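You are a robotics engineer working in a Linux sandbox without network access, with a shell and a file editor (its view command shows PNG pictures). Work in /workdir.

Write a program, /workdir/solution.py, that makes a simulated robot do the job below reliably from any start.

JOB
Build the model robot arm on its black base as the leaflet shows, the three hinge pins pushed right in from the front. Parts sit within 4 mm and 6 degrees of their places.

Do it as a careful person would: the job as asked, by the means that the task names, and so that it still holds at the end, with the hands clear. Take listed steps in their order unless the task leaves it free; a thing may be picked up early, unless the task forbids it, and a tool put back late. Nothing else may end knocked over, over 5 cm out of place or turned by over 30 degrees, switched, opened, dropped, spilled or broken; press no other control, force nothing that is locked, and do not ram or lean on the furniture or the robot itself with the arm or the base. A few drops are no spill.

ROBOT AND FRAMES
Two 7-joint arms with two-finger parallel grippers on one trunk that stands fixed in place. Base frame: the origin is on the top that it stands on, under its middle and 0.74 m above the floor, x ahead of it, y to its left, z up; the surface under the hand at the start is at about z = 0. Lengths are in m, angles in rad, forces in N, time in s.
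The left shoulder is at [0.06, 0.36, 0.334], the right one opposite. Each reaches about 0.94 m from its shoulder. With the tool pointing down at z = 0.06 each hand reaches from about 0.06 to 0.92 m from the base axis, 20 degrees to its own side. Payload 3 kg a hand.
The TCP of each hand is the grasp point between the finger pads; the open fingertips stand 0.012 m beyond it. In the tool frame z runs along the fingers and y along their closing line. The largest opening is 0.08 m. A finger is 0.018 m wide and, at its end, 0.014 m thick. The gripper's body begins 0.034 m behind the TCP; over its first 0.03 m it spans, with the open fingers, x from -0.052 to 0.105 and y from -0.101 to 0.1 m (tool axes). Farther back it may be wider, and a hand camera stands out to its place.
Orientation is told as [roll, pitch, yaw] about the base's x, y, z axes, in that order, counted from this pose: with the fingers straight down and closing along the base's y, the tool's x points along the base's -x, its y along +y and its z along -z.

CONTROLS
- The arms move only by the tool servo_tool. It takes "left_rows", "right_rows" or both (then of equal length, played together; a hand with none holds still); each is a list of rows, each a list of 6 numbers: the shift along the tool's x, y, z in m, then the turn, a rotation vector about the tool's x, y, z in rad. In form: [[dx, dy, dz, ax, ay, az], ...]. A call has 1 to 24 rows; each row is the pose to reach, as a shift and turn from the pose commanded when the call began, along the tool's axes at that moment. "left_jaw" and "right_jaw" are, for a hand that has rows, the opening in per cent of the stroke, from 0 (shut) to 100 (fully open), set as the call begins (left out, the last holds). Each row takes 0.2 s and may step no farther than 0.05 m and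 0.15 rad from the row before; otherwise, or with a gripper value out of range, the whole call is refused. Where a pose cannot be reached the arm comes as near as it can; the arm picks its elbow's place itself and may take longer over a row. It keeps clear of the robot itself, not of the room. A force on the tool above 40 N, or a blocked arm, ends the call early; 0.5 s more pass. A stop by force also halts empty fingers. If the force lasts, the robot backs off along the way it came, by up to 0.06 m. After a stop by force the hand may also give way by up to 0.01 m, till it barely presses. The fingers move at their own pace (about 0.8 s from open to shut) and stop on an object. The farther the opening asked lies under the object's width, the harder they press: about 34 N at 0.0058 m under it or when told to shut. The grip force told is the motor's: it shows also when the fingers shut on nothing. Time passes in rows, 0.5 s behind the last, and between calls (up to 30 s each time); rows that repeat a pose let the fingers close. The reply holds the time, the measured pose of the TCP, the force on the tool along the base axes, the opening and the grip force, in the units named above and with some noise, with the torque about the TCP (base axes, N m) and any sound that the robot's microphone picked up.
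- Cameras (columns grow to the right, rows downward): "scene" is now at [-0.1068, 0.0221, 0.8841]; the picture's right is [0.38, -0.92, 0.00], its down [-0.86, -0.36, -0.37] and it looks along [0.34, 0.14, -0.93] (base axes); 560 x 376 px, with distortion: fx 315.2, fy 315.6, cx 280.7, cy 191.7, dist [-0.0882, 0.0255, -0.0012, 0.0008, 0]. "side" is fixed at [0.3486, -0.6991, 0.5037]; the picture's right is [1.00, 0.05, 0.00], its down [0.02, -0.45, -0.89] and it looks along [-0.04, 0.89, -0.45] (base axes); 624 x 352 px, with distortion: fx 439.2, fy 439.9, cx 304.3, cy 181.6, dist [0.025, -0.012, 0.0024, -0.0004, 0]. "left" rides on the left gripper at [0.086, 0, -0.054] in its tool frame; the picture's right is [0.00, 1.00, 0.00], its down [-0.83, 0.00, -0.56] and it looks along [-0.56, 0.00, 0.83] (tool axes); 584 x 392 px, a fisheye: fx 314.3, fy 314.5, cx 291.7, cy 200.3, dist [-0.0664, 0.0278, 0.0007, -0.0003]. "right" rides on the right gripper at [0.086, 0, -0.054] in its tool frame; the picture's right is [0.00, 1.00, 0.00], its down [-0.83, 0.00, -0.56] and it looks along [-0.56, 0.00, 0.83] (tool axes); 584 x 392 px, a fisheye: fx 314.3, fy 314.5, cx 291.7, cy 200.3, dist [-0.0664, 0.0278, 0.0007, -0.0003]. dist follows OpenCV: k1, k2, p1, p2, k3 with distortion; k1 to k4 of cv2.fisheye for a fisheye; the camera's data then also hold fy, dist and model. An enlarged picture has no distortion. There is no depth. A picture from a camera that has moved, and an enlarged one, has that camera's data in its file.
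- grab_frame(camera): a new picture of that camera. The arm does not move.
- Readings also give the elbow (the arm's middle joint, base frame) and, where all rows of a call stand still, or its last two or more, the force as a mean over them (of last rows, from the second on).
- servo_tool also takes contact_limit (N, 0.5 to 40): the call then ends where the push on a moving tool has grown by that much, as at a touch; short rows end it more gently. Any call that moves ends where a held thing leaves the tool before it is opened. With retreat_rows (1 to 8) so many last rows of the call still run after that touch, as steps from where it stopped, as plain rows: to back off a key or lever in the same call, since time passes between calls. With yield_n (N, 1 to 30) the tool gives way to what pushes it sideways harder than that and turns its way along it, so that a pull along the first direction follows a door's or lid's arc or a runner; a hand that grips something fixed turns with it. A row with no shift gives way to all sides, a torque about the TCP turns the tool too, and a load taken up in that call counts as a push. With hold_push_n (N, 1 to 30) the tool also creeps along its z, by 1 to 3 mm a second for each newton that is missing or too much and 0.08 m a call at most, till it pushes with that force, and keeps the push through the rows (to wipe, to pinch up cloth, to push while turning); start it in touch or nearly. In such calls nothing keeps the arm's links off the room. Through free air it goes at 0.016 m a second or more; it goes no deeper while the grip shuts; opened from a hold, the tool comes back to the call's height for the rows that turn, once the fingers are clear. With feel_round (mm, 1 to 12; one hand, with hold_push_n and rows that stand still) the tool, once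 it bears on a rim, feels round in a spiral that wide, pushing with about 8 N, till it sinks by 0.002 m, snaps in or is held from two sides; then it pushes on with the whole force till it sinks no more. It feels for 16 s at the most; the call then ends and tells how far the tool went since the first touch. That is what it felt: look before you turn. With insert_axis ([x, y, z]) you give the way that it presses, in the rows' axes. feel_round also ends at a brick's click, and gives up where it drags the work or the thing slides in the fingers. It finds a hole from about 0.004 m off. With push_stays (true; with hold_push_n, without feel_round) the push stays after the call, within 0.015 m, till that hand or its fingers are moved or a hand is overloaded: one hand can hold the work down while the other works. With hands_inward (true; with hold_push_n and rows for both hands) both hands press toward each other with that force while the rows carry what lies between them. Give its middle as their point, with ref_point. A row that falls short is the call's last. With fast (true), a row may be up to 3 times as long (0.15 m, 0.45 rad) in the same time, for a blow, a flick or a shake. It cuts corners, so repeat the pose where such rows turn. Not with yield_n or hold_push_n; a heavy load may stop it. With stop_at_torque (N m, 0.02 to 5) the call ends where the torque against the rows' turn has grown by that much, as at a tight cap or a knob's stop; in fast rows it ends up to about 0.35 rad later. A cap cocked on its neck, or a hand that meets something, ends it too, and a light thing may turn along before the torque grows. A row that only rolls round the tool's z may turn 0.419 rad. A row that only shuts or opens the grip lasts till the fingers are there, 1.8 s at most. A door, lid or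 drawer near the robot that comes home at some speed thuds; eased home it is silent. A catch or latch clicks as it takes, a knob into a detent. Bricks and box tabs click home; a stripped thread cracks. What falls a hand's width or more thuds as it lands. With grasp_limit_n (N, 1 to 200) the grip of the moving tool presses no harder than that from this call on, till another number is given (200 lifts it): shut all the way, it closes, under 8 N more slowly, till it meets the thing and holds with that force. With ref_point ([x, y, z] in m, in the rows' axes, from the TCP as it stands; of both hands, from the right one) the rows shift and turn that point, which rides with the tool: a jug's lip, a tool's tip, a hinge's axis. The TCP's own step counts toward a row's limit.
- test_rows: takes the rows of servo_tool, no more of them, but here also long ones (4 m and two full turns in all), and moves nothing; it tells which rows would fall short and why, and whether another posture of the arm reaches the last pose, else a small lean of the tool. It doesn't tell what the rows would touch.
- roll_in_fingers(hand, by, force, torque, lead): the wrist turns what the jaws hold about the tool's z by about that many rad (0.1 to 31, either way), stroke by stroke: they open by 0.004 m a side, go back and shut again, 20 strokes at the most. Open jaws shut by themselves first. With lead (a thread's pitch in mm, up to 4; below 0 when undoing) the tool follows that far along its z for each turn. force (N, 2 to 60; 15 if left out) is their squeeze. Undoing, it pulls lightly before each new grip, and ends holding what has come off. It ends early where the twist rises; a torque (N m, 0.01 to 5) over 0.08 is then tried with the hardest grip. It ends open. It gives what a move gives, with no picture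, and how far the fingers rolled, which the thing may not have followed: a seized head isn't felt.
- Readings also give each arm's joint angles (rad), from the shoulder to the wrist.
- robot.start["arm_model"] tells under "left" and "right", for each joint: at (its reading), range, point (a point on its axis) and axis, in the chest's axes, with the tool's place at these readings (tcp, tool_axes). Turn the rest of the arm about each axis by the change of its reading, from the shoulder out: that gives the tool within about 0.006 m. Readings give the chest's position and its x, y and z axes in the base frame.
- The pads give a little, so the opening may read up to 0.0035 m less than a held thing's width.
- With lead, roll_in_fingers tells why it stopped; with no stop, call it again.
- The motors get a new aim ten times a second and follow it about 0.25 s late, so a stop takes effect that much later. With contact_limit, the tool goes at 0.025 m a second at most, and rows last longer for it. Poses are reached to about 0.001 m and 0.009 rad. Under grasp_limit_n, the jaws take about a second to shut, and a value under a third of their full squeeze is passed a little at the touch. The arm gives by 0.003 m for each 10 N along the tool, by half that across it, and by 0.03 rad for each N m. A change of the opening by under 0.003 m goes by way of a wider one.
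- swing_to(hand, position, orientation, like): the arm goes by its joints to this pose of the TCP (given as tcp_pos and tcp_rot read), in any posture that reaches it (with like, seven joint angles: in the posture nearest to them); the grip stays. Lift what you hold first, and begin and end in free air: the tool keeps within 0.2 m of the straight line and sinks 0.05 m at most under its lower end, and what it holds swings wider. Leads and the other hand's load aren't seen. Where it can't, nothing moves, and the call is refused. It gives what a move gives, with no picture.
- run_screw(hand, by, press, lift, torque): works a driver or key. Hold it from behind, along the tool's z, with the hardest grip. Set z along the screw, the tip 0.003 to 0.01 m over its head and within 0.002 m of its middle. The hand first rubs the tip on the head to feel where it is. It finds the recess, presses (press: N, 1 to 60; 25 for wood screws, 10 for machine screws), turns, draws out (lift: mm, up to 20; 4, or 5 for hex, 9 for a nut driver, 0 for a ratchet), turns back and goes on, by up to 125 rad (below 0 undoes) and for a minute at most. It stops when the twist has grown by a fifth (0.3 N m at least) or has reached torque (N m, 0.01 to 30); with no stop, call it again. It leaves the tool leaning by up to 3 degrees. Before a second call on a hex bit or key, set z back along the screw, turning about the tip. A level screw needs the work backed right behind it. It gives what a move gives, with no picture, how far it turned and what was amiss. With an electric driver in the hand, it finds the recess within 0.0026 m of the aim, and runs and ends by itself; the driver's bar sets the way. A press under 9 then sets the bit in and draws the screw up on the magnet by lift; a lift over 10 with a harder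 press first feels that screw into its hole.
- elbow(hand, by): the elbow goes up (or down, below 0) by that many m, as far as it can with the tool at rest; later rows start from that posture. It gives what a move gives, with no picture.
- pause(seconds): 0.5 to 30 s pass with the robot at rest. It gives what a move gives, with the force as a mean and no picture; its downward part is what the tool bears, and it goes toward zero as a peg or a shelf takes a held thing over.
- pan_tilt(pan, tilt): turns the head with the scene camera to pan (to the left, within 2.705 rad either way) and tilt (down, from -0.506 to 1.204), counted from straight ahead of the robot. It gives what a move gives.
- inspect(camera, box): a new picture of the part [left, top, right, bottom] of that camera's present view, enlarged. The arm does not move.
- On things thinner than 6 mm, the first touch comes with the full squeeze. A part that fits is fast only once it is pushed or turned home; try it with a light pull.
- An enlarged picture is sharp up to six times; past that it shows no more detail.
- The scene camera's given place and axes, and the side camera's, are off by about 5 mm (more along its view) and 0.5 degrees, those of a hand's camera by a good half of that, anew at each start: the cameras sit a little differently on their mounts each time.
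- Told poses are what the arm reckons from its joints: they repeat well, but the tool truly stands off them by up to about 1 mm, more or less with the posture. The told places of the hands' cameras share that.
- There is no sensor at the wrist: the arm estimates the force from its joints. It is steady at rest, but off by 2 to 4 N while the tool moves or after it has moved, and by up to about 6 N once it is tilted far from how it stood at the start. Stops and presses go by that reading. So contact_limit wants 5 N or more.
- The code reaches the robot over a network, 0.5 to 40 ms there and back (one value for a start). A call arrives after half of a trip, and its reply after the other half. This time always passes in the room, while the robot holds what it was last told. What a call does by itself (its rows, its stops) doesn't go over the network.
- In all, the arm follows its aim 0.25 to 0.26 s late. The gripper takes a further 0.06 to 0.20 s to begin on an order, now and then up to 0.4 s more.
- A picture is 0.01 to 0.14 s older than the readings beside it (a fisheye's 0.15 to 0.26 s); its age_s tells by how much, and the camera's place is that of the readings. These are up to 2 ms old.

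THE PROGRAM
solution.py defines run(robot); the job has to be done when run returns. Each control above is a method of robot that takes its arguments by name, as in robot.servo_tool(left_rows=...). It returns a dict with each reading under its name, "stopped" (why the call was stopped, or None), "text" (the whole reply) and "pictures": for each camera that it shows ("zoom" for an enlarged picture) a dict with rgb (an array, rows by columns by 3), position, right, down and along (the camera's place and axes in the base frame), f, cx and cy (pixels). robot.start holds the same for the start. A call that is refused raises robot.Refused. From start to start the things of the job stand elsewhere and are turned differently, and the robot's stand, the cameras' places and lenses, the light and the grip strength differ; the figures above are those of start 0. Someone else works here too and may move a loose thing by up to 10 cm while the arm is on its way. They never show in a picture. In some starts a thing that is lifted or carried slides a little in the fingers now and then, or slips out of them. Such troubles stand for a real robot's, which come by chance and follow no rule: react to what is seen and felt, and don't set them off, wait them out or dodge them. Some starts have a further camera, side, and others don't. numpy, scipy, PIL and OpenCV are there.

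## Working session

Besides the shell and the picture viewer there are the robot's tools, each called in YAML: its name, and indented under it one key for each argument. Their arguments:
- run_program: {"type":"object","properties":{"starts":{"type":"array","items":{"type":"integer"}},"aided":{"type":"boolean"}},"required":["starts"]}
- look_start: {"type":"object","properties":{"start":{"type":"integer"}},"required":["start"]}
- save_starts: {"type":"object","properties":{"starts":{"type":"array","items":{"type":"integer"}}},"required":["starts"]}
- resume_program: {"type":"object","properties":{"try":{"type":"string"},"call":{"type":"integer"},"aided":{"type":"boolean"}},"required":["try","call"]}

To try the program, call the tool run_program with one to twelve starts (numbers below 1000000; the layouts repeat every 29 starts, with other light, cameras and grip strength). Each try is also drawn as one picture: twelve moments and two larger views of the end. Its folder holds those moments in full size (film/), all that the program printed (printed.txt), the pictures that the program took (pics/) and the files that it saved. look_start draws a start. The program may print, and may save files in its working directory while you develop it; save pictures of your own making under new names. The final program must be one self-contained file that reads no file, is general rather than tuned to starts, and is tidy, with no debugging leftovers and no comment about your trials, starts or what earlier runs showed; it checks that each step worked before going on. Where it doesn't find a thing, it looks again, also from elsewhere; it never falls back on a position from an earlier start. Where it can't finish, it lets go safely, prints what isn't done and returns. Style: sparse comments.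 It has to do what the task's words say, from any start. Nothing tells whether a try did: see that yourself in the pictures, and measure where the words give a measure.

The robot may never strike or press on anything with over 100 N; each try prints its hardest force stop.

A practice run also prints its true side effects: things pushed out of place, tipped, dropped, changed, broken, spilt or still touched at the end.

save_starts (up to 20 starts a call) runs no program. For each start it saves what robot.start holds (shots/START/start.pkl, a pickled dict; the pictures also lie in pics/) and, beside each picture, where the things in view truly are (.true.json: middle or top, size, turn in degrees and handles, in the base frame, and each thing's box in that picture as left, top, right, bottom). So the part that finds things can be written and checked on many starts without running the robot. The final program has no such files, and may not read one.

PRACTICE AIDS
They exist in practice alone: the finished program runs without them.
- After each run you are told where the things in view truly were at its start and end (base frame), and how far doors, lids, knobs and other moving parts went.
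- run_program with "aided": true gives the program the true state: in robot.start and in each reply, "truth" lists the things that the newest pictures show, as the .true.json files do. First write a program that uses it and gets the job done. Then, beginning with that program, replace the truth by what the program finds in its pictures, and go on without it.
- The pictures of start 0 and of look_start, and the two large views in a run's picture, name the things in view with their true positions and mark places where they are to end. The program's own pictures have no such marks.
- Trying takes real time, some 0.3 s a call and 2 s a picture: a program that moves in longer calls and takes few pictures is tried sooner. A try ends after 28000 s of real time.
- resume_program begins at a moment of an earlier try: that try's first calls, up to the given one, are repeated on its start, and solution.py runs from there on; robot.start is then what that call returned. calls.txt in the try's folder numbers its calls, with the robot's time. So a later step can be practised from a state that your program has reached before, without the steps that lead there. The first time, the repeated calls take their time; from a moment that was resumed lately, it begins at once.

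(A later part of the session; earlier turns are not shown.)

```bash
cd /workdir; cat src/j_handler.py
```

```text
# ---------------------------------------------------------------- taking, fitting and checking parts

SLIDES = [(x, z, angle) for angle in (0, -9, 9, -18, 18, -28, 28) for x, z in ((0, 0), (0, 7), (7, 0), (-7, 0), (0, -7))]
SWAYS = [axis * angle * DEG for axis in np.eye(3) for angle in (-4, -2.6, -1.3, 1.3, 2.6, 4)]
OFFSETS = np.array([(0, 0.3), (0, 0.3), (0, 1.2), (1, 0.3), (-1, 0.3), (0, -0.8)]) * MM
NUDGES = np.array([(0, 0), (0, 1.5), (1.5, -1.5), (-3, 0)]) * MM
HOVER, STAGE = 6 * MM, 17 * MM
ON_MODEL = spread(1.5, 1.2)
DOT = Kind("spot to press", Shape([lathe([(1, 0), (1, 1)])]))
POKES = [Grip(pose(FINGERS_DOWN @ ry(-tilt * DEG)) @ at(-9 * np.sign(tilt), 0, -12), 0.0) for tilt in range(-90, 91, 10)]


def apart(A, B, shift, angle):
    return any(np.greater(gap(A, B), (shift * MM, angle * DEG)))


def corners_of(parts):
    return np.vstack([part.corners for part in parts])


def doubt(guesses, views, step, depthwise):
    """How far a part may be off its host's mouth for all that the views tell; depthwise weighs the way in."""
    part, host = guesses = [Guess(g.shape, g.T, g.prior, g.about) for g in guesses]
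    trace(guesses, views, MM, 200)
    way = host.T[:3, :3] @ step.way
    tip = part.T[:3, 3] + way * (part.shape.corners @ (way @ part.T[:3, :3])).max()
    J = np.hstack([lever(tip - part.about), -lever(tip - host.about)])
    along = np.outer(way, way)
    W = block_diag(np.eye(3) - (1 - depthwise) * along, 25 * MM * (np.eye(3) - step.kind.round * along)) @ J
    return np.sqrt(np.trace(W @ inv(equations(guesses, views, MM)[0])[:12, :12] @ W.T))


class Handler(Planner):
    def approach(self, hand, reach):
        """Brings the hand to the start of a reach, with the other arm out of its way."""
        hand.reach = reach
        self.make_room(hand, self.swept(hand))
        self.travel(hand, reach.trail[0])
        self.assure(hand, [*reach.before, reach.T, *reach.after])
        hand.rest()

    def swept(self, hand, margin=10 * MM):
        return hand.filled(np.vstack([hand.reach.trail[::3], hand.reach.trail[-1]]), hand.gear, margin)

    def assure(self, hand, poses):
        """Makes sure that the robot will let the hand through these poses."""
        if not hand.reaches(poses):
            self.park(self.other(hand), self.swept(hand, 45 * MM))
            if not hand.reaches(poses):
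                raise Mishap(f"the {hand.name} arm cannot follow its path")

    def lose(self, part):
        self.parts = [p for p in self.parts if p not in self.with_riders(part)]
        raise Mishap(f"the {part.kind.name} is not where it should be")

    def spot(self, hand, part, reach):
        view = self.view(hand.camera, part.corners, [part], FIXED)
        guess = fit([Guess(part.kind.shape, part.T, ON_TABLE)], [view], reach)
        note("  spot", guess.score(), guess.seen, twist_to(part.T, guess.T, part.middle) * 1e3)  # dev
        keep("pick", [guess], [view], hand=hand.T)  # dev
        if guess.refuted():
            self.refuted.append(part)
            self.lose(part)
        part.T = guess.T
        return view

    def examine(self, part):
        """Looks at a part from the side to tell its ends and faces apart."""
        side = unit(np.cross(part.T[:3, 0], EZ))

        def dislike(eye):
            way, view = unit(eye - part.middle), self.planned_view(eye, part.corners, [part])
            seen, whole = (len(Edges(view.picture, part.kind.shape, part.T, MM, hiders).local) for hiders in (view.hiders, ()))
            return 6 * (abs(way @ side) - 0.7) ** 2 + 6 * (way[2] - 0.7) ** 2 + 5 * (1 - seen / whole)

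        hand, part.examined = self.observer(self.hands, part.middle, dislike), True
        if hand:
            view = self.spot(hand, part, 8 * MM)
            guesses = [fit([Guess(part.kind.shape, part.T @ twin, ON_TABLE)], [view], 4 * MM, 1500) for twin in part.kind.twins]
            note("  twins", [(round(g.score(), 2), round(g.score(lambda e: e.rim >= 0), 2)) for g in guesses])  # dev
            keep("twins", [max(guesses, key=Guess.support)], [view], hand=hand.T)  # dev
            part.T = max(guesses, key=lambda guess: guess.score() + guess.score(lambda e: e.rim >= 0)).T

    def pick(self, transfer):
        """Takes the part and tells so, unless it lies so differently that a new plan is called for."""
        hand, reach, part, planned = transfer.hand, transfer.take, transfer.part, transfer.part.T
        hand.open(reach.opening)
        self.approach(hand, reach)
        self.spot(hand, part, 8 * MM)
        if apart(part.T, planned, 4, 5):
            hand.back_out()
            return False
        near = blend(reach.before[0], reach.T, 0.35)
        hand.way_out = [part.T @ inv(planned) @ reach.before[0]]
        hand.move(hand.way_out[0], part.T @ inv(planned) @ near, step=8 * MM)
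        hand.rest()
        self.spot(hand, part, 4 * MM)
        change = part.T @ inv(planned)
        hand.settle(change @ near, unit((reach.before[0] - reach.T)[:3, 3]))
        hand.move(change @ reach.T, step=4 * MM, contact_limit=10)
        hand.shut(part, transfer.grip)
        part.outward, hand.way_out = UP, [change @ T for T in reach.after]
        hand.back_out()
        return True

    def swaying(self, part):
        """A guess at a part of the model, which rocks in its joints, and the poses that it may have rocked to."""
        if part.kind is BASE:
            return Guess(BASE.shape, part.T, spread([2, 2, 0.7], [0.3, 0.3, 1.5])), []
        foot = apply(self.base.T, 50 * MM * EZ)
        sway = lever(part.middle - foot)[:, 3:] * 2 * DEG
        return (Guess(part.kind.shape, part.T, inv(inv(spread(1, 1)) + sway @ sway.T)),
                [twisted(part.T, np.r_[0, 0, 0, self.base.T[:3, :3] @ angles], foot) for angles in SWAYS])

    def snap(self, hand, cameras, parts, border=8 * MM):
        """Views of the part in the hand and, if there is one, of its host."""
        if not hand.holds:
            raise Mishap(f"the {hand.held.kind.name} has left the fingers")
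        return [self.view(camera, corners_of(parts), parts, HAND_CAMERA if camera is hand.camera else OTHER_CAMERA, border)
                for camera in cameras]

    def measure(self, hand, parts, views, least=0.72):
        """Fits the held part, which may have slid in the fingers, and its host to the views."""
        part, *hosts = parts
        axes, pads = hand.T[:3, :3], apply(hand.T, PAD_MIDDLE * EZ)
        held = (Guess(part.kind.shape, part.T, spread([1.5, 0.4, 1.5], [0.6, 2.5, 0.6], axes), pads),
                [twisted(part.T, np.r_[axes @ (x, 0, z) * MM, axes[:, 1] * angle * DEG], pads) for x, z, angle in SLIDES[1:]])
        guesses, alternatives = zip(held, *map(self.swaying, hosts))
        guesses = refit(guesses, views, alternatives, (least, 0.8))
        note("  align", [(round(g.score(), 2), g.seen) for g in guesses], "held", np.kron(np.eye(2), axes.T) @ twist_to(part.T, guesses[0].T, pads) * 1e3, "host", hosts and twist_to(hosts[0].T, guesses[1].T, hosts[0].middle) * 1e3, wrong(*[Part(p.kind, g.T) for p, g in zip(parts, guesses)]))  # dev
        keep("align " + part.kind.name, *LAST, hand=hand.T)  # dev
        return guesses

    def accept(self, hand, parts, guesses):
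        if any(guess.refuted(0.5) for guess in guesses):
            raise Mishap(f"the {hand.held.kind.name} or its seat does not look as it should")
        for part, guess in zip(parts, guesses):
            self.shift(part, guess.T)
        hand.grip = Grip(inv(hand.held.T) @ hand.T, hand.grip.width, hand.grip.cost)

    def sits_as_planned(self, transfer):
        hand, parts = transfer.hand, [transfer.hand.held]
        self.accept(hand, parts, self.measure(hand, parts, self.snap(hand, [hand.camera], parts, 18 * MM), np.inf))
        return not apart(hand.grip.T, transfer.grip.T, 3.5, 4)

    def second_opinion(self, hands, parts, rate, reserved=()):
        """A view of a part and its host from where it leaves least doubt, as rate tells; none if no hand gets there."""
        points = corners_of(parts)
        hand = self.observer(hands, (points.min(0) + points.max(0)) / 2,
                             lambda eye: 3 / MM * rate([self.planned_view(eye, points, parts)]), reserved)
        return [self.view(hand.camera, points, parts, OTHER_CAMERA)] if hand else []

    def align(self, hand, step, looks):
        """Measures the held part against its host with its own camera, and with the other from where it helps most."""
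        parts = [hand.held, self.host(step)]
        views = self.snap(hand, [hand.camera], parts)
        guesses = self.measure(hand, parts, views)
        for look in range(2):
            if look < looks or doubt(guesses, views, step, 0.3) > 0.65 * MM:
                views += self.second_opinion([self.other(hand)], parts, lambda more: doubt(guesses, views + more, step, 0.3),
                                             [self.swept(hand)])
                guesses = self.measure(hand, parts, views)
        note("  doubt", doubt(guesses, views, step, 0.3) / MM)  # dev
        self.accept(hand, parts, guesses)

    def seat_pose(self, hand, step, short):
        """The tool's pose that has the held part that far short of its place."""
        return shifted(step.kind.nearest(self.goal(step), hand.held.T) @ hand.grip.T, -short * self.way(step))

    def short(self, part, step):
        return (self.goal(step)[:3, 3] - part.T[:3, 3]) @ self.way(step)

    def across(self, step):
        return self.host(step).T[:3, :3] @ np.eye(3)[step.way == 0].T

    def remeasure(self, hand, parts):
        hand.rest()
        self.accept(hand, parts, self.measure(hand, parts, self.snap(hand, self.cameras(parts), parts)))

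    def push_home(self, hand, step):
        """Slides the held part in, by stages where the model could be pushed over; tells whether it got home."""
        parts, way, stalls = [hand.held, self.host(step)], self.way(step), 0
        while stalls < len(NUDGES):
            before, rest = self.short(hand.held, step), self.goal(step)
            travel = STAGE if step.level and before > STAGE + 3 * MM else before + 1.5 * MM
            hand.play(straight(hand.aim, shifted(hand.aim, travel * way), 2.5 * MM), contact_limit=5 + stalls)
            if step.level or stalls or not hand.holds:
                self.remeasure(hand, parts)
            now, given = self.short(hand.held, step), (self.goal(step) - rest)[:3, 3] @ way
            note("  short", now * 1e3, "given", given * 1e3, "push", hand.force @ way, wrong(*parts))  # dev
            if now < (3 if step.level or stalls else 1.2) * MM:
                return True
            at_mouth = now > step.depth - 3 * MM
            if at_mouth or now > before - 1.5 * MM or given > 7 * MM:
                ease = self.across(step) @ NUDGES[stalls] * step.level - (max(given, 0) + 2 * MM) * way
                hand.move(shifted(hand.aim, ease), step=2.5 * MM)
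                self.shift(parts[1], shifted(parts[1].T, -max(given, 0) * way))
                self.remeasure(hand, parts)
                stalls = len(NUDGES) if at_mouth else stalls + 1
        hand.move(shifted(hand.aim, (self.short(hand.held, step) - step.depth - HOVER) * way), step=4 * MM)
        return False

    def seat(self, hand, step):
        """Lines the held part up before its seat and slides it in, a little to each side if it will not go."""
        start = hand.aim
        for attempt, offset in enumerate(OFFSETS):
            for _ in range(3):
                hover = self.seat_pose(hand, step, step.depth + HOVER)
                hand.way_out = [hover, start]
                hand.move(hover, step=5 * MM, contact_limit=10)
                hand.rest()
                self.align(hand, step, 1 + (attempt == 1))
                if not apart(hover, self.seat_pose(hand, step, step.depth + HOVER), 4, 4):
                    break
            home = self.seat_pose(hand, step, 0)
            self.assure(hand, [home, home @ inv(hand.reach.T) @ hand.reach.after[0]])
            hand.settle(shifted(self.seat_pose(hand, step, step.depth + 2.5 * MM), self.across(step) @ offset), -self.way(step))
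            if self.push_home(hand, step):
                return
        raise Mishap(f"the {step.title} does not go in")

    def release(self, hand):
        hand.way_out = [hand.aim @ inv(hand.reach.T) @ T for T in hand.reach.after]
        hand.open(hand.reach.opening)
        hand.back_out()

    def insert(self, transfer):
        hand, part, step = transfer.hand, transfer.hand.held, transfer.goal.step
        self.approach(hand, transfer.put)
        if self.sits_as_planned(transfer):
            self.seat(hand, step)
            part.step, part.T, hand.held = step, step.kind.nearest(part.T, self.goal(step)), None
            self.release(hand)
            hand.open(STROKE)
            self.confirm(step)

    def set_down(self, transfer):
        hand, part = transfer.hand, transfer.hand.held
        self.approach(hand, transfer.put)
        if self.sits_as_planned(transfer):
            goal = part.kind.nearest(transfer.goal.T, part.T)
            T = goal @ hand.grip.T
            hand.way_out = [shifted(T, DOWN_TO_TABLE), hand.aim]
            hand.move(hand.way_out[0])
            hand.settle(shifted(T, 7 * MM * EZ), EZ)
            for _ in range(3):
                if hand.T[2, 3] > T[2, 3] + MM:
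                    hand.play(straight(hand.aim, shifted(T, -2 * MM * EZ), 1.5 * MM), contact_limit=5)
            part.T, part.moves, hand.held = goal, part.moves + 1, None
            self.release(hand)
            self.spot(hand, part, 8 * MM)

    def weigh_up(self, step, views):
        """Measures a fitted part against its host, wherever along its way in it may be."""
        part, host = self.fitted(step), self.host(step)
        for _ in range(2):
            home = step.kind.nearest(self.goal(step), part.T)
            own = (Guess(step.kind.shape, shifted(home, -self.way(step) * self.short(part, step)), ON_MODEL),
                   [shifted(home, -self.way(step) * s) for s in np.arange(0, step.depth, 5 * MM)])
            guesses, alternatives = zip(own, self.swaying(host))
            guesses = refit(guesses, views, alternatives, (np.inf, 0.8))
            if guesses[1].refuted(0.5):
                break
            self.shift(host, guesses[1].T)
        if not any(guess.refuted(0.5) for guess in guesses):
            self.shift(part, guesses[0].T)
        keep("after " + step.title, *LAST)  # dev
        note("  check", step.title, [(round(g.score(), 2), g.seen) for g in guesses], "doubt", doubt(guesses, views, step, 1) / MM, "rel", twist_to(step.place, step.kind.nearest(inv(host.T) @ part.T, step.place), step.place[:3, 3]) * 1e3, wrong(part, host))  # dev
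        return guesses

    def sits(self, step, shift, angle):
        return not apart(step.kind.nearest(self.fitted(step).T, self.goal(step)), self.goal(step), shift, angle)

    def look_over(self, step):
        """Finds out how a fitted part sits; if the cameras leave doubt where they are, one goes to a better place."""
        parts = [self.fitted(step), self.host(step)]
        views = [self.view(camera, corners_of(parts), parts, OTHER_CAMERA) for camera in self.cameras(parts)]
        guesses = self.weigh_up(step, views) if views else [Guess(step.kind.shape, parts[0].T, ON_MODEL), self.swaying(parts[1])[0]]
        if views and any(guess.refuted() for guess in guesses):
            views = []
        if doubt(guesses, views, step, 1) > MM or not self.sits(step, 2.5, 5):
            views += self.second_opinion(self.hands, parts, lambda more: doubt(guesses, views + more, step, 1))
            if views:
                own, host = self.weigh_up(step, views)
                if host.refuted(0.5):
                    raise Mishap("the model is not where it was")
                if own.refuted(0.5):
                    self.lose(parts[0])

    def press(self, step):
        """Pushes a part the rest of its way with closed fingers."""
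        part, way = self.fitted(step), self.way(step)
        travel = self.short(part, step) + 10 * MM
        outer = next((p for p in self.with_riders(part)[::-1] if self.way(p.step) @ way > 0.9))
        heel = outer.T[:3, 3] + way * (((outer.corners - outer.T[:3, 3]) @ way).min() - 3 * MM)
        spot = Part(DOT, pose(swing_between(EZ, -way), heel))
        transfers = cheapest([(0, [(Visit(space, spot, -10 * MM * way, False, POKES),)])
                              for space in self.spaces(self.standing(), None)], 9)[1]
        part.presses += 1
        note("PRESS", step.title, self.short(part, step) * 1e3, transfers and (transfers[0].hand.name, transfers[0].put.T[:3, 2], transfers[0].put.cost))  # dev
        if transfers:
            hand, reach = transfers[0].hand, transfers[0].put
            hand.open(0.0)
            self.approach(hand, reach)
            hand.way_out = reach.before[::-1]
            hand.move(*reach.before[1:], reach.T, step=5 * MM, contact_limit=8)
            hand.play(straight(hand.aim, shifted(reach.T, travel * way), 1.2 * MM), contact_limit=4 + part.presses)
            hand.move(reach.T, step=3 * MM)
            hand.back_out()
            hand.open(STROKE)

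    def confirm(self, step):
        """Checks a fitted part, presses it home if it stands short, and has it fitted anew if it sits wrong."""
        part = self.fitted(step)
        self.look_over(step)
        while step.level and part.presses < 4 and self.short(part, step) > (1 + 0.4 * part.presses) * MM:
            self.press(step)
            self.look_over(step)
        if not self.sits(step, 3.5, 6) and self.with_riders(part) == [part]:
            note("UNFIT", step.title)  # dev
            part.step, part.outward = None, -self.way(step) * (step.depth + HOVER)
```

```bash
cd /workdir; cat src/e_plan.py
```

```text
# ---------------------------------------------------------------- free space

AMPLE, SHY = 40 * MM, 12 * MM
UP, DOWN_TO_TABLE = 40 * MM * EZ, 25 * MM * EZ


class Part:
    def __init__(self, kind, T, step=None):
        self.kind, self.T, self.step = kind, T, step
        self.due, self.outward, self.examined = None, UP, len(kind.twins) == 1
        self.moves = self.presses = 0

    @property
    def middle(self):
        return apply(self.T, self.kind.shape.middle)

    @property
    def corners(self):
        return apply(self.T, self.kind.shape.corners)

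    def same(self, kind, T):
        shift, angle = gap(self.T, kind.nearest(T, self.T))
        return kind is self.kind and shift < 10 * MM and angle < 20 * DEG


class Table:
    """How far it is to the things on the table other than the kit, given a map of how high they may be."""
    CELL, LAYER = 4 * MM, 8 * MM
    X, Y, Z = np.arange(-0.24, 1.0, CELL), np.arange(-1.0, 1.16, CELL), np.arange(0, 0.62, LAYER)
    CELLS = np.stack(np.meshgrid(X, Y, [0.0], indexing="ij"), -1)[:, :, 0]
    LEVELS = np.array([0, 16, 40, 70, 100, 140, 180, 225, 275, 370, 480, 1500]) * MM

    def __init__(self, height):
        self.field = np.full((len(self.Z), *height.shape), 255, np.uint8)
        for floor, level in zip(self.LEVELS, self.LEVELS[1:]):
            away = cv2.distanceTransform((height <= floor).astype(np.uint8), cv2.DIST_L2, 5).clip(0, 1000) * self.CELL
            for k in np.flatnonzero(self.Z < level + 0.13):
                if k == 0 or self.Z[k] > level:
                    layer = (np.hypot(away, max(self.Z[k] - level, 0)) / MM).clip(0, 255).astype(np.uint8)
                np.minimum(self.field[k], layer, out=self.field[k])

    @classmethod
    def index(cls, x, y):
        return tuple(((v - axis[0]) / cls.CELL + 0.5).clip(0, len(axis) - 1).astype(int)
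                     for v, axis in ((x, cls.X), (y, cls.Y)))

    def room(self, x, y, z):
        layer = (z / self.LAYER + 0.5).clip(0, len(self.Z) - 1).astype(int)
        return np.minimum(self.field[(layer, *self.index(x, y))] * MM, z)


class Obstacles:
    """The table and solids; each solid is taken as a box whose upright edges may be rounded."""

    def __init__(self, table, placed):
        self.table, placed = table, placed + MAST_FOOT * bool(table)
        self.axes = np.reshape([T[:3, :3] for _, T in placed], (-1, 3, 3))
        self.middles = np.reshape([apply(T, solid.middle) for solid, T in placed], (-1, 3))
        self.halves = np.reshape([solid.half for solid, _ in placed], (-1, 3))
        self.roundings = [solid.rounding for solid, _ in placed]
        self.extents = np.einsum("nij,nj->ni", abs(self.axes), self.halves)

    def room(self, points, radii=0.0, ample=AMPLE):
        xyz = np.ascontiguousarray(points.reshape(-1, 3).T)
        reach = ample + np.max(radii)
        room = self.table.room(*xyz) if self.table else np.full(xyz.shape[1], reach)
        lows, highs = self.middles - self.extents - reach, self.middles + self.extents + reach
        for k in np.flatnonzero(((lows < xyz.max(1)) & (highs > xyz.min(1))).all(1)):
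            i = np.flatnonzero((xyz[2] < highs[k, 2]) & (xyz[1] > lows[k, 1]) & (xyz[1] < highs[k, 1])
                               & (xyz[0] > lows[k, 0]) & (xyz[0] < highs[k, 0]))
            if len(i):
                u, v, w = abs(self.axes[k].T @ (xyz[:, i] - self.middles[k, :, None])) - self.halves[k, :, None]
                r = self.roundings[k]
                room[i] = np.minimum(room[i], past_corner(past_corner(u + r, v + r) - r, w))
        return np.minimum(room.reshape(points.shape[:-1]) - radii, ample)


def past_corner(u, v):
    far = np.maximum(u, v)
    return np.where(np.minimum(u, v) > 0, np.sqrt(u * u + v * v), far)


def placed(parts):
    return [(solid, part.T) for part in parts for solid in part.kind.shape.solids]


def between_balls(points, radii, others, other_radii):
    points, others = points.astype(np.float32), others.astype(np.float32)
    square = dot(points, points)[..., None, :] - 2 * others @ points.swapaxes(-1, -2) + dot(others, others)[..., None]
    return (np.sqrt(np.maximum(square, 0)) - other_radii[:, None].astype(np.float32)).min(-2) - radii


def moved_balls(T, balls):
    return np.c_[apply(T, balls[:, :3]), balls[:, 3]]


def load_balls(shape, T):
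    """Balls that cover a shape at T."""
    balls = []
    for solid in shape.solids:
        counts = np.ceil(solid.half / (11 * MM)).astype(int)
        cell = solid.half / counts
        for index in np.ndindex(*counts):
            balls.append([*(solid.middle - solid.half + (2 * np.array(index) + 1) * cell), 0.85 * norm(cell)])
    return moved_balls(T, np.array(balls))


class Space:
    """What one arm has to keep clear of: obstacles, the rest of the robot, and itself."""
    LEVERS = np.array([0.75, 0.75, 0.5, 0.55, 0.25, 0.28, 0.14])

    def __init__(self, arm, obstacles, robot_balls, shy=SHY):
        self.arm, self.obstacles, self.shy = arm, obstacles, shy
        self.others = np.vstack([robot_balls, (np.array(MAST[8:]) - [0, 0, 0, 8]) * MM])

    def room(self, q, gear, touching=False):
        """Clearance of each ball of the arm and of the gear on its tool; touching gear may near the obstacles."""
        arm, n = self.arm, len(self.arm.radii)
        (points, radii), owner = arm.balls(q, gear), np.r_[arm.owner, [7] * len(gear)]
        room = np.full(points.shape[:2], AMPLE)
        span = slice(5, n if touching else None)
        room[:, span] = self.obstacles.room(points[:, span], radii[span])
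        own = between_balls(points, radii, self.others[:, :3], self.others[:, 3])
        low = owner >= 4
        own[:, low] = np.minimum(own[:, low], between_balls(points[:, low], radii[low], arm.foot[:, :3], arm.foot[:, 3]))
        for moving, fixed in (((owner == 4) & (np.arange(len(owner)) > 21), owner <= 1),
                              (owner >= 5, owner <= 2), (owner == 7, (owner == 3) | (np.arange(len(owner)) == 20))):
            gaps = between_balls(points[:, moving], radii[moving], points[:, fixed], radii[fixed])
            own[:, moving] = np.minimum(own[:, moving], gaps)
        return np.minimum(room, own - self.shy)

    def route(self, start, goal, gear, margin, known=()):
        """Postures to swing through from start to goal, or None; the known postures are tried first."""
        ends = np.array([start, goal])
        tight = self.room(ends, gear) - 2 * MM

        def length(a, b):
            return norm((a - b) * self.LEVERS, axis=-1)

        def free(q):
            ramp = 0.1 * np.maximum(length(q[:, None], ends) - 0.02, 0)
            need = np.minimum((tight + ramp[..., None]).min(1), margin)
            return (self.room(q, gear) >= need).all(1)

        def farthest(a, b):
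            q = np.linspace(a, b, int(length(a, b) / 0.012) + 2)
            ok = free(q[::4])
            ok = free(q) if ok.all() else free(q[:4 * ok.argmin() + 1])
            return b if ok.all() else q[max(ok.argmin() - 3, 0)]

        def grow(tree, q):
            chain = tree[length(np.array([c[-1] for c in tree]), q).argmin()]
            end = farthest(chain[-1], q)
            if end is q or length(end, chain[-1]) > 0.02:
                tree.append(chain := chain + [end])
            return chain

        def vias():
            yield from [goal, *known]
            rng = np.random.default_rng(int(margin / MM))
            for sigma in np.repeat([0.15, 0.25, 0.4, 0.6, 0.9, 1.2], 2):
                q = start + rng.uniform(-0.1, 1.1, (60, 1)) * (goal - start) + rng.normal(0, sigma, (60, 7))
                q = np.clip(q, self.arm.low + 0.1, self.arm.high - 0.1)
                q = q[free(q)]
                yield from q[np.argsort(length(q, start) + length(q, goal))[:12]]

        trees = [[start]], [[goal]]
        for via, side in ((via, side) for via in vias() for side in (0, 1)):
            one = grow(trees[side], via)
            two = grow(trees[1 - side], one[-1])
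            if one[-1] is two[-1]:
                rest, path = (one + two[-2::-1])[::1 - 2 * side], [start]
                while len(rest) > 1:
                    rest = rest[next(k for k in range(len(rest))[::-1] if k == 1 or farthest(rest[0], rest[k]) is rest[k]):]
                    path.append(rest[0])
                return self.split(path)
        return None

    def split(self, path):
        """Cuts a path into swings along which the tool keeps near a straight line."""
        out = []
        for a, b in zip(path, path[1:]):
            p = self.arm.frames(np.linspace(a, b, 17))[:, 6, :3, 3]
            astray = norm(p - np.linspace(p[0], p[-1], 17), axis=1).max()
            if astray > 0.14 or p[:, 2].min() < min(p[0, 2], p[-1, 2]) - 0.03:
                out += self.split([a, (a + b) / 2, b])
            else:
                out.append(b)
        return out


# ---------------------------------------------------------------- grips and reaches

PAD_MIDDLE = 3.5 * MM
PAD = np.array([(x, 0, z) for x in np.linspace(-8, 8, 17) for z in np.linspace(-4, 11, 9)]) * MM
SKEWS = np.array([0, -12, 12, -24, 24, -36, 36]) * DEG
EASY = np.array([0, 0.1, 0, 2.0, 0, 1.05, -0.785])


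def shortfall(value, enough):
    return np.maximum(1 - value / enough, 0) ** 2


class Grip:
    """The tool's pose in a part's frame."""

    def __init__(self, T, width, cost=0.0):
        self.T, self.width, self.cost = T, width, cost


@functools.cache
def grips_of(kind):
    grips, known = [], np.zeros((1, 4, 4))
    for pinch in kind.pinches:
        found = []
        for angle in np.arange(0, 360, 5 if kind.round else 10) * DEG:
            z = turn(pinch.axis * angle) @ (EX if pinch.axis[2] else EZ)
            for y in (pinch.axis, -pinch.axis):
                T = pose(np.c_[np.cross(y, z), y, z], pinch.middle - (PAD_MIDDLE + pinch.shallow) * z)
                if (kind.shape.distance(apply(T, both_fingers(FINGER_SKIN, pinch.width + 2 * MM))).min() > 0.5 * MM
                        and kind.shape.distance(apply(T, HAND_SKIN)).min() > 5 * MM):
                    found.append((T, (kind.shape.distance(apply(T, both_fingers(PAD, pinch.width))) < 0.4 * MM).mean()))
        best = max((touch for _, touch in found), default=0)
        for T, touch in found:
            if touch > 0.7 * best and abs(known - T).max((1, 2)).min() > 1e-4:
                grips.append(Grip(T, pinch.width, pinch.cost + 0.5 * (1 - touch / best)))
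                known = np.vstack([known, kind.turns @ T])
    return grips


def skewed(tools, skew):
    """Tool poses turned about the upright through their pads."""
    tools, pads = tools.copy(), tools[..., :3, 3] + PAD_MIDDLE * tools[..., :3, 2]
    tools[..., :3, :3] = rz(skew) @ tools[..., :3, :3]
    tools[..., :3, 3] = pads - PAD_MIDDLE * tools[..., :3, 2]
    return tools


def span(width, skew):
    """How far apart the pads stand on a part that lies askew between them."""
    return width / np.cos(skew) + 20 * MM * np.tan(abs(skew))


def skew_cost(skew):
    return (skew != 0) * 1.5 + 3 * abs(skew)


def lean_cost(poses):
    lean = np.arccos(np.clip(-poses[..., 2, 2], -1, 1))
    return np.where(lean < 101 * DEG, 0.35 * (lean / (45 * DEG)) ** 2, np.inf)


def posture_cost(arm, q):
    away = (q * arm.signs - EASY) * [0.1, 0.15, 0.2, 0.1, 0.15, 0.12, 0.1]
    return dot(away, away) + shortfall(arm.slack(q), 0.35)


def straight(A, B, step=20 * MM):
    shift, angle = gap(A, B)
    n = max(1, int(np.ceil(max(shift / step, angle / 0.1))))
    return [blend(A, B, (k + 1) / n) for k in range(n)]


def through(poses, step):
    return [poses[0]] + [T for A, B in zip(poses, poses[1:]) for T in straight(A, B, step)]


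class Reach:
    """A swing to the start of a trail of postures, then straight moves through before, T and after."""

    def __init__(self, before, T, after, opening, skew, trails, costs):
        self.before, self.T, self.after, self.opening, self.skew = before, T, after, opening, skew
        self.trails, self.costs, self.cost, self.trail = trails, costs, costs.min(), trails[costs.argmin()]


def squeeze_cost(room):
    """The cost of the room (poses, points) left round the fingers and round the hand's body."""
    fingers, body = room
    cost = 0.6 * shortfall(fingers, 6 * MM) + 2 * shortfall(body, 18 * MM)
    return np.where((fingers > MM) & (body > 4 * MM), cost, np.inf)


class Visit:
    """Ways for a hand to take a part at a pose, or to put it there; outward is the shift that frees the part.

    costs holds an estimate for each grip and each turn of the part; improve makes a grip's best one firmer."""

    def __init__(self, space, part, outward, taking, grips=None, askew=False):
        self.space, self.obstacles, self.part, self.outward, self.taking = space, space.obstacles, part, outward, taking
        self.grips = grips or grips_of(part.kind)
        self.own = np.array([grip.cost for grip in self.grips])
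        self.tools = (part.T @ part.kind.turns) @ np.array([grip.T for grip in self.grips])[:, None]
        self.itself = Obstacles(None, placed([part]))
        skews = SKEWS if askew and not part.kind.round and part.kind is not RING else SKEWS[:1]
        self.skews = np.repeat(skews, self.tools.shape[1])
        self.tools = np.concatenate([skewed(self.tools, skew) for skew in skews], 1)
        self.extra = np.broadcast_to(skew_cost(self.skews), self.tools.shape[:2])
        for T in space.arm.shunned:
            off = self.tools - T
            self.extra = self.extra + 1.5 * np.exp(-(off[..., :3, :3] ** 2).sum((2, 3)) / 0.4 - (off[..., 3] ** 2).sum(2) / 0.002)
        self.costs = lean_cost(self.tools) + 0.4 + self.extra
        self.least, self.stage, self.reaches = self.costs.min(1), np.zeros(len(self.grips), int), {}

    def squeeze(self, poses, points, fingers):
        room = self.obstacles.room(carried(poses, points), ample=18 * MM)
        return squeeze_cost((room[:, :fingers].min(1), room[:, fingers:].min(1)))

    def arm_cost(self, q, gear):
        arm, room = self.space.arm, self.space.room(q, gear, True).min(1)
        return (posture_cost(arm, q) + np.where(room > 0, 1.5 * shortfall(room, 30 * MM), np.inf)
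                + 2 * shortfall(arm.nimbleness(q), 0.09))

    def improve(self, g, most):
        """Works on grip g if it has not passed stage most yet; tells whether it did."""
        grip, costs, arm = self.grips[g], self.costs[g], self.space.arm
        live, k = np.flatnonzero(np.isfinite(costs)), costs.argmin()
        if self.stage[g] > most or (g, k) in self.reaches:
            return False
        if self.stage[g] == 0:
            costs[live] += self.squeeze(self.tools[g, live], hand_corners(grip.width + 7 * MM), 2 * len(FINGER_SKIN[::6]))
        elif self.stage[g] == 1:
            q, index = arm.solve(self.tools[g, live], 20 if len(live) > 2 else 48)
            least = np.full(len(live), np.inf)
            if len(q):
                np.minimum.at(least, index, self.arm_cost(q, hand_balls(grip.width, arm.side)))
            costs[live] += least - 0.45
        else:
            reach = self.reaches[g, k] = self.reach(self.tools[g, k], grip, self.skews[k])
            costs[k] = reach.cost - 0.4 + self.extra[g, k] if reach else np.inf
        self.least[g], self.stage[g] = costs.min(), min(self.stage[g] + 1, 2)
        return True

    def hand_cost(self, poses, width, empty):
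        """The cost of passing through these poses with the fingers that far apart."""
        poses, skin = np.array(through(poses, 13 * MM)), hand_skin(width)
        if empty and self.itself.room(carried(poses, skin), ample=2 * MM).min() < 1.5 * MM:
            return np.inf
        return self.squeeze(poses, skin, 2 * len(FINGER_SKIN)).max()

    def loaded_path(self, T, grip):
        """The way from T out into free air with the part in the hand, and its cost."""
        free = shifted(T, self.outward)
        cost, best = self.hand_cost([T, free], grip.width, False), (np.inf, None)
        load = load_balls(self.part.kind.shape, free @ inv(grip.T))
        hand = moved_balls(free, hand_balls(grip.width, 1))
        back = -T[:3, 2]
        for k, way in enumerate((unit(self.outward), back, EZ, unit(back * [1, 1, 0.1])) if cost < np.inf else ()):
            shifts = np.linspace(0, 40 * MM, 4)[:, None, None] * way
            room = self.obstacles.room(load[:, :3] + shifts, load[:, 3]).min(1)
            end = min(room[-1], self.obstacles.room(hand[:, :3] + shifts[-1], hand[:, 3]).min())
            extra = 0.05 * k + 0.6 * shortfall(end, 25 * MM)
            if room.min() > min(room[0] - MM, 5 * MM) and cost + extra < best[0] - 0.05:
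                away = shifted(free, shifts[-1, 0])
                total = max(cost, self.hand_cost([free, away], grip.width, False)) + extra
                best = min(best, (total, [free, away]), key=lambda b: b[0])
        return best

    def empty_path(self, T, width):
        """The way from T out into free air with open fingers, their opening, and its cost."""
        best = (np.inf, None, None)
        for k, way in enumerate((-T[:3, 2], unit(self.outward), EZ)):
            for spare, extra in ((9, 0), (6, 0.1), (3.5, 0.35)):
                if extra + 0.2 * k < best[0] - 0.1:
                    opening, away = min(width + 2 * spare * MM, STROKE), shifted(T, 75 * MM * way)
                    total = self.hand_cost([T, away], opening, True) + extra + 0.2 * k
                    best = min(best, (total, [away], opening), key=lambda b: b[0])
        return best

    def reach(self, T, grip, skew):
        if skew:
            swept = apply(T @ inv(grip.T), self.part.kind.shape.points[::10])
            if self.obstacles.room(np.c_[swept[:, :2], np.maximum(swept[:, 2], 8 * MM)]).min() < 3 * MM:
                return None
        first, loaded = self.loaded_path(T, grip)
        second, empty, opening = self.empty_path(T, span(grip.width, skew)) if loaded else (np.inf, None, None)
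        if not empty:
            return None
        before, after = (empty, loaded) if self.taking else (loaded[::-1], empty)
        arm, gear = self.space.arm, hand_balls(opening, self.space.arm.side)
        q = arm.solve(before[0])[0]
        costs = self.arm_cost(q, gear) if len(q) else np.array([np.inf])
        if costs.min() == np.inf:
            return None
        trails, ok = arm.follow(q[np.argsort(costs)[:min(14, np.isfinite(costs).sum())]],
                                through(before + [T] + after, 30 * MM))
        if not ok.any():
            return None
        costs = self.arm_cost(trails[ok].reshape(-1, 7), gear).reshape(ok.sum(), -1).max(1)
        costs += max(first, second) + 0.3 * min(first, second) + lean_cost(T)
        return Reach(before, T, after, opening, skew, trails[ok], costs) if costs.min() < np.inf else None


class Transfer:
    """One grip for the visits of a leg: to take a part, to put it somewhere, or both."""

    def __init__(self, leg, g):
        self.hand, self.grip, self.part, self.goal = leg[0].space.arm, leg[0].grips[g], leg[0].part, leg[-1].part
        take, put = self.take, self.put = [v.reaches[g, v.costs[g].argmin()] for v in (leg[0], leg[-1])]
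        if len(leg) > 1:
            costs = take.costs[:, None] + put.costs + 0.06 * abs(take.trails[:, None, -1] - put.trails[:, 0]).sum(2)
            i, k = np.unravel_index(costs.argmin(), costs.shape)
            take.trail, put.trail = take.trails[i], put.trails[k]
        else:
            put.trail = put.trails[np.argmin(put.costs + 0.06 * abs(put.trails[:, 0] - self.hand.q).sum(1))]


def cheapest(options, limit):
    """The cost and the transfers of the best option; an option is an extra cost and the legs to go one by one."""

    def totals(leg):
        return leg[0].own + sum(visit.least for visit in leg)

    def total(n):
        return options[n][0] + sum(totals(leg).min() for leg in options[n][1])

    queue = sorted((total(n), n) for n in range(len(options)))
    while queue and queue[0][0] < limit:
        cost, n = queue[0]
        chosen = [(leg, totals(leg).argmin()) for leg in options[n][1]]
        if total(n) <= cost and not any(visit.improve(g, stage) for stage in range(3)
                                        for leg, g in chosen[::-1] for visit in leg[::-1]):
            return total(n), [Transfer(leg, g) for leg, g in chosen]
        heapq.heapreplace(queue, (total(n), n))
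    return np.inf, None
```

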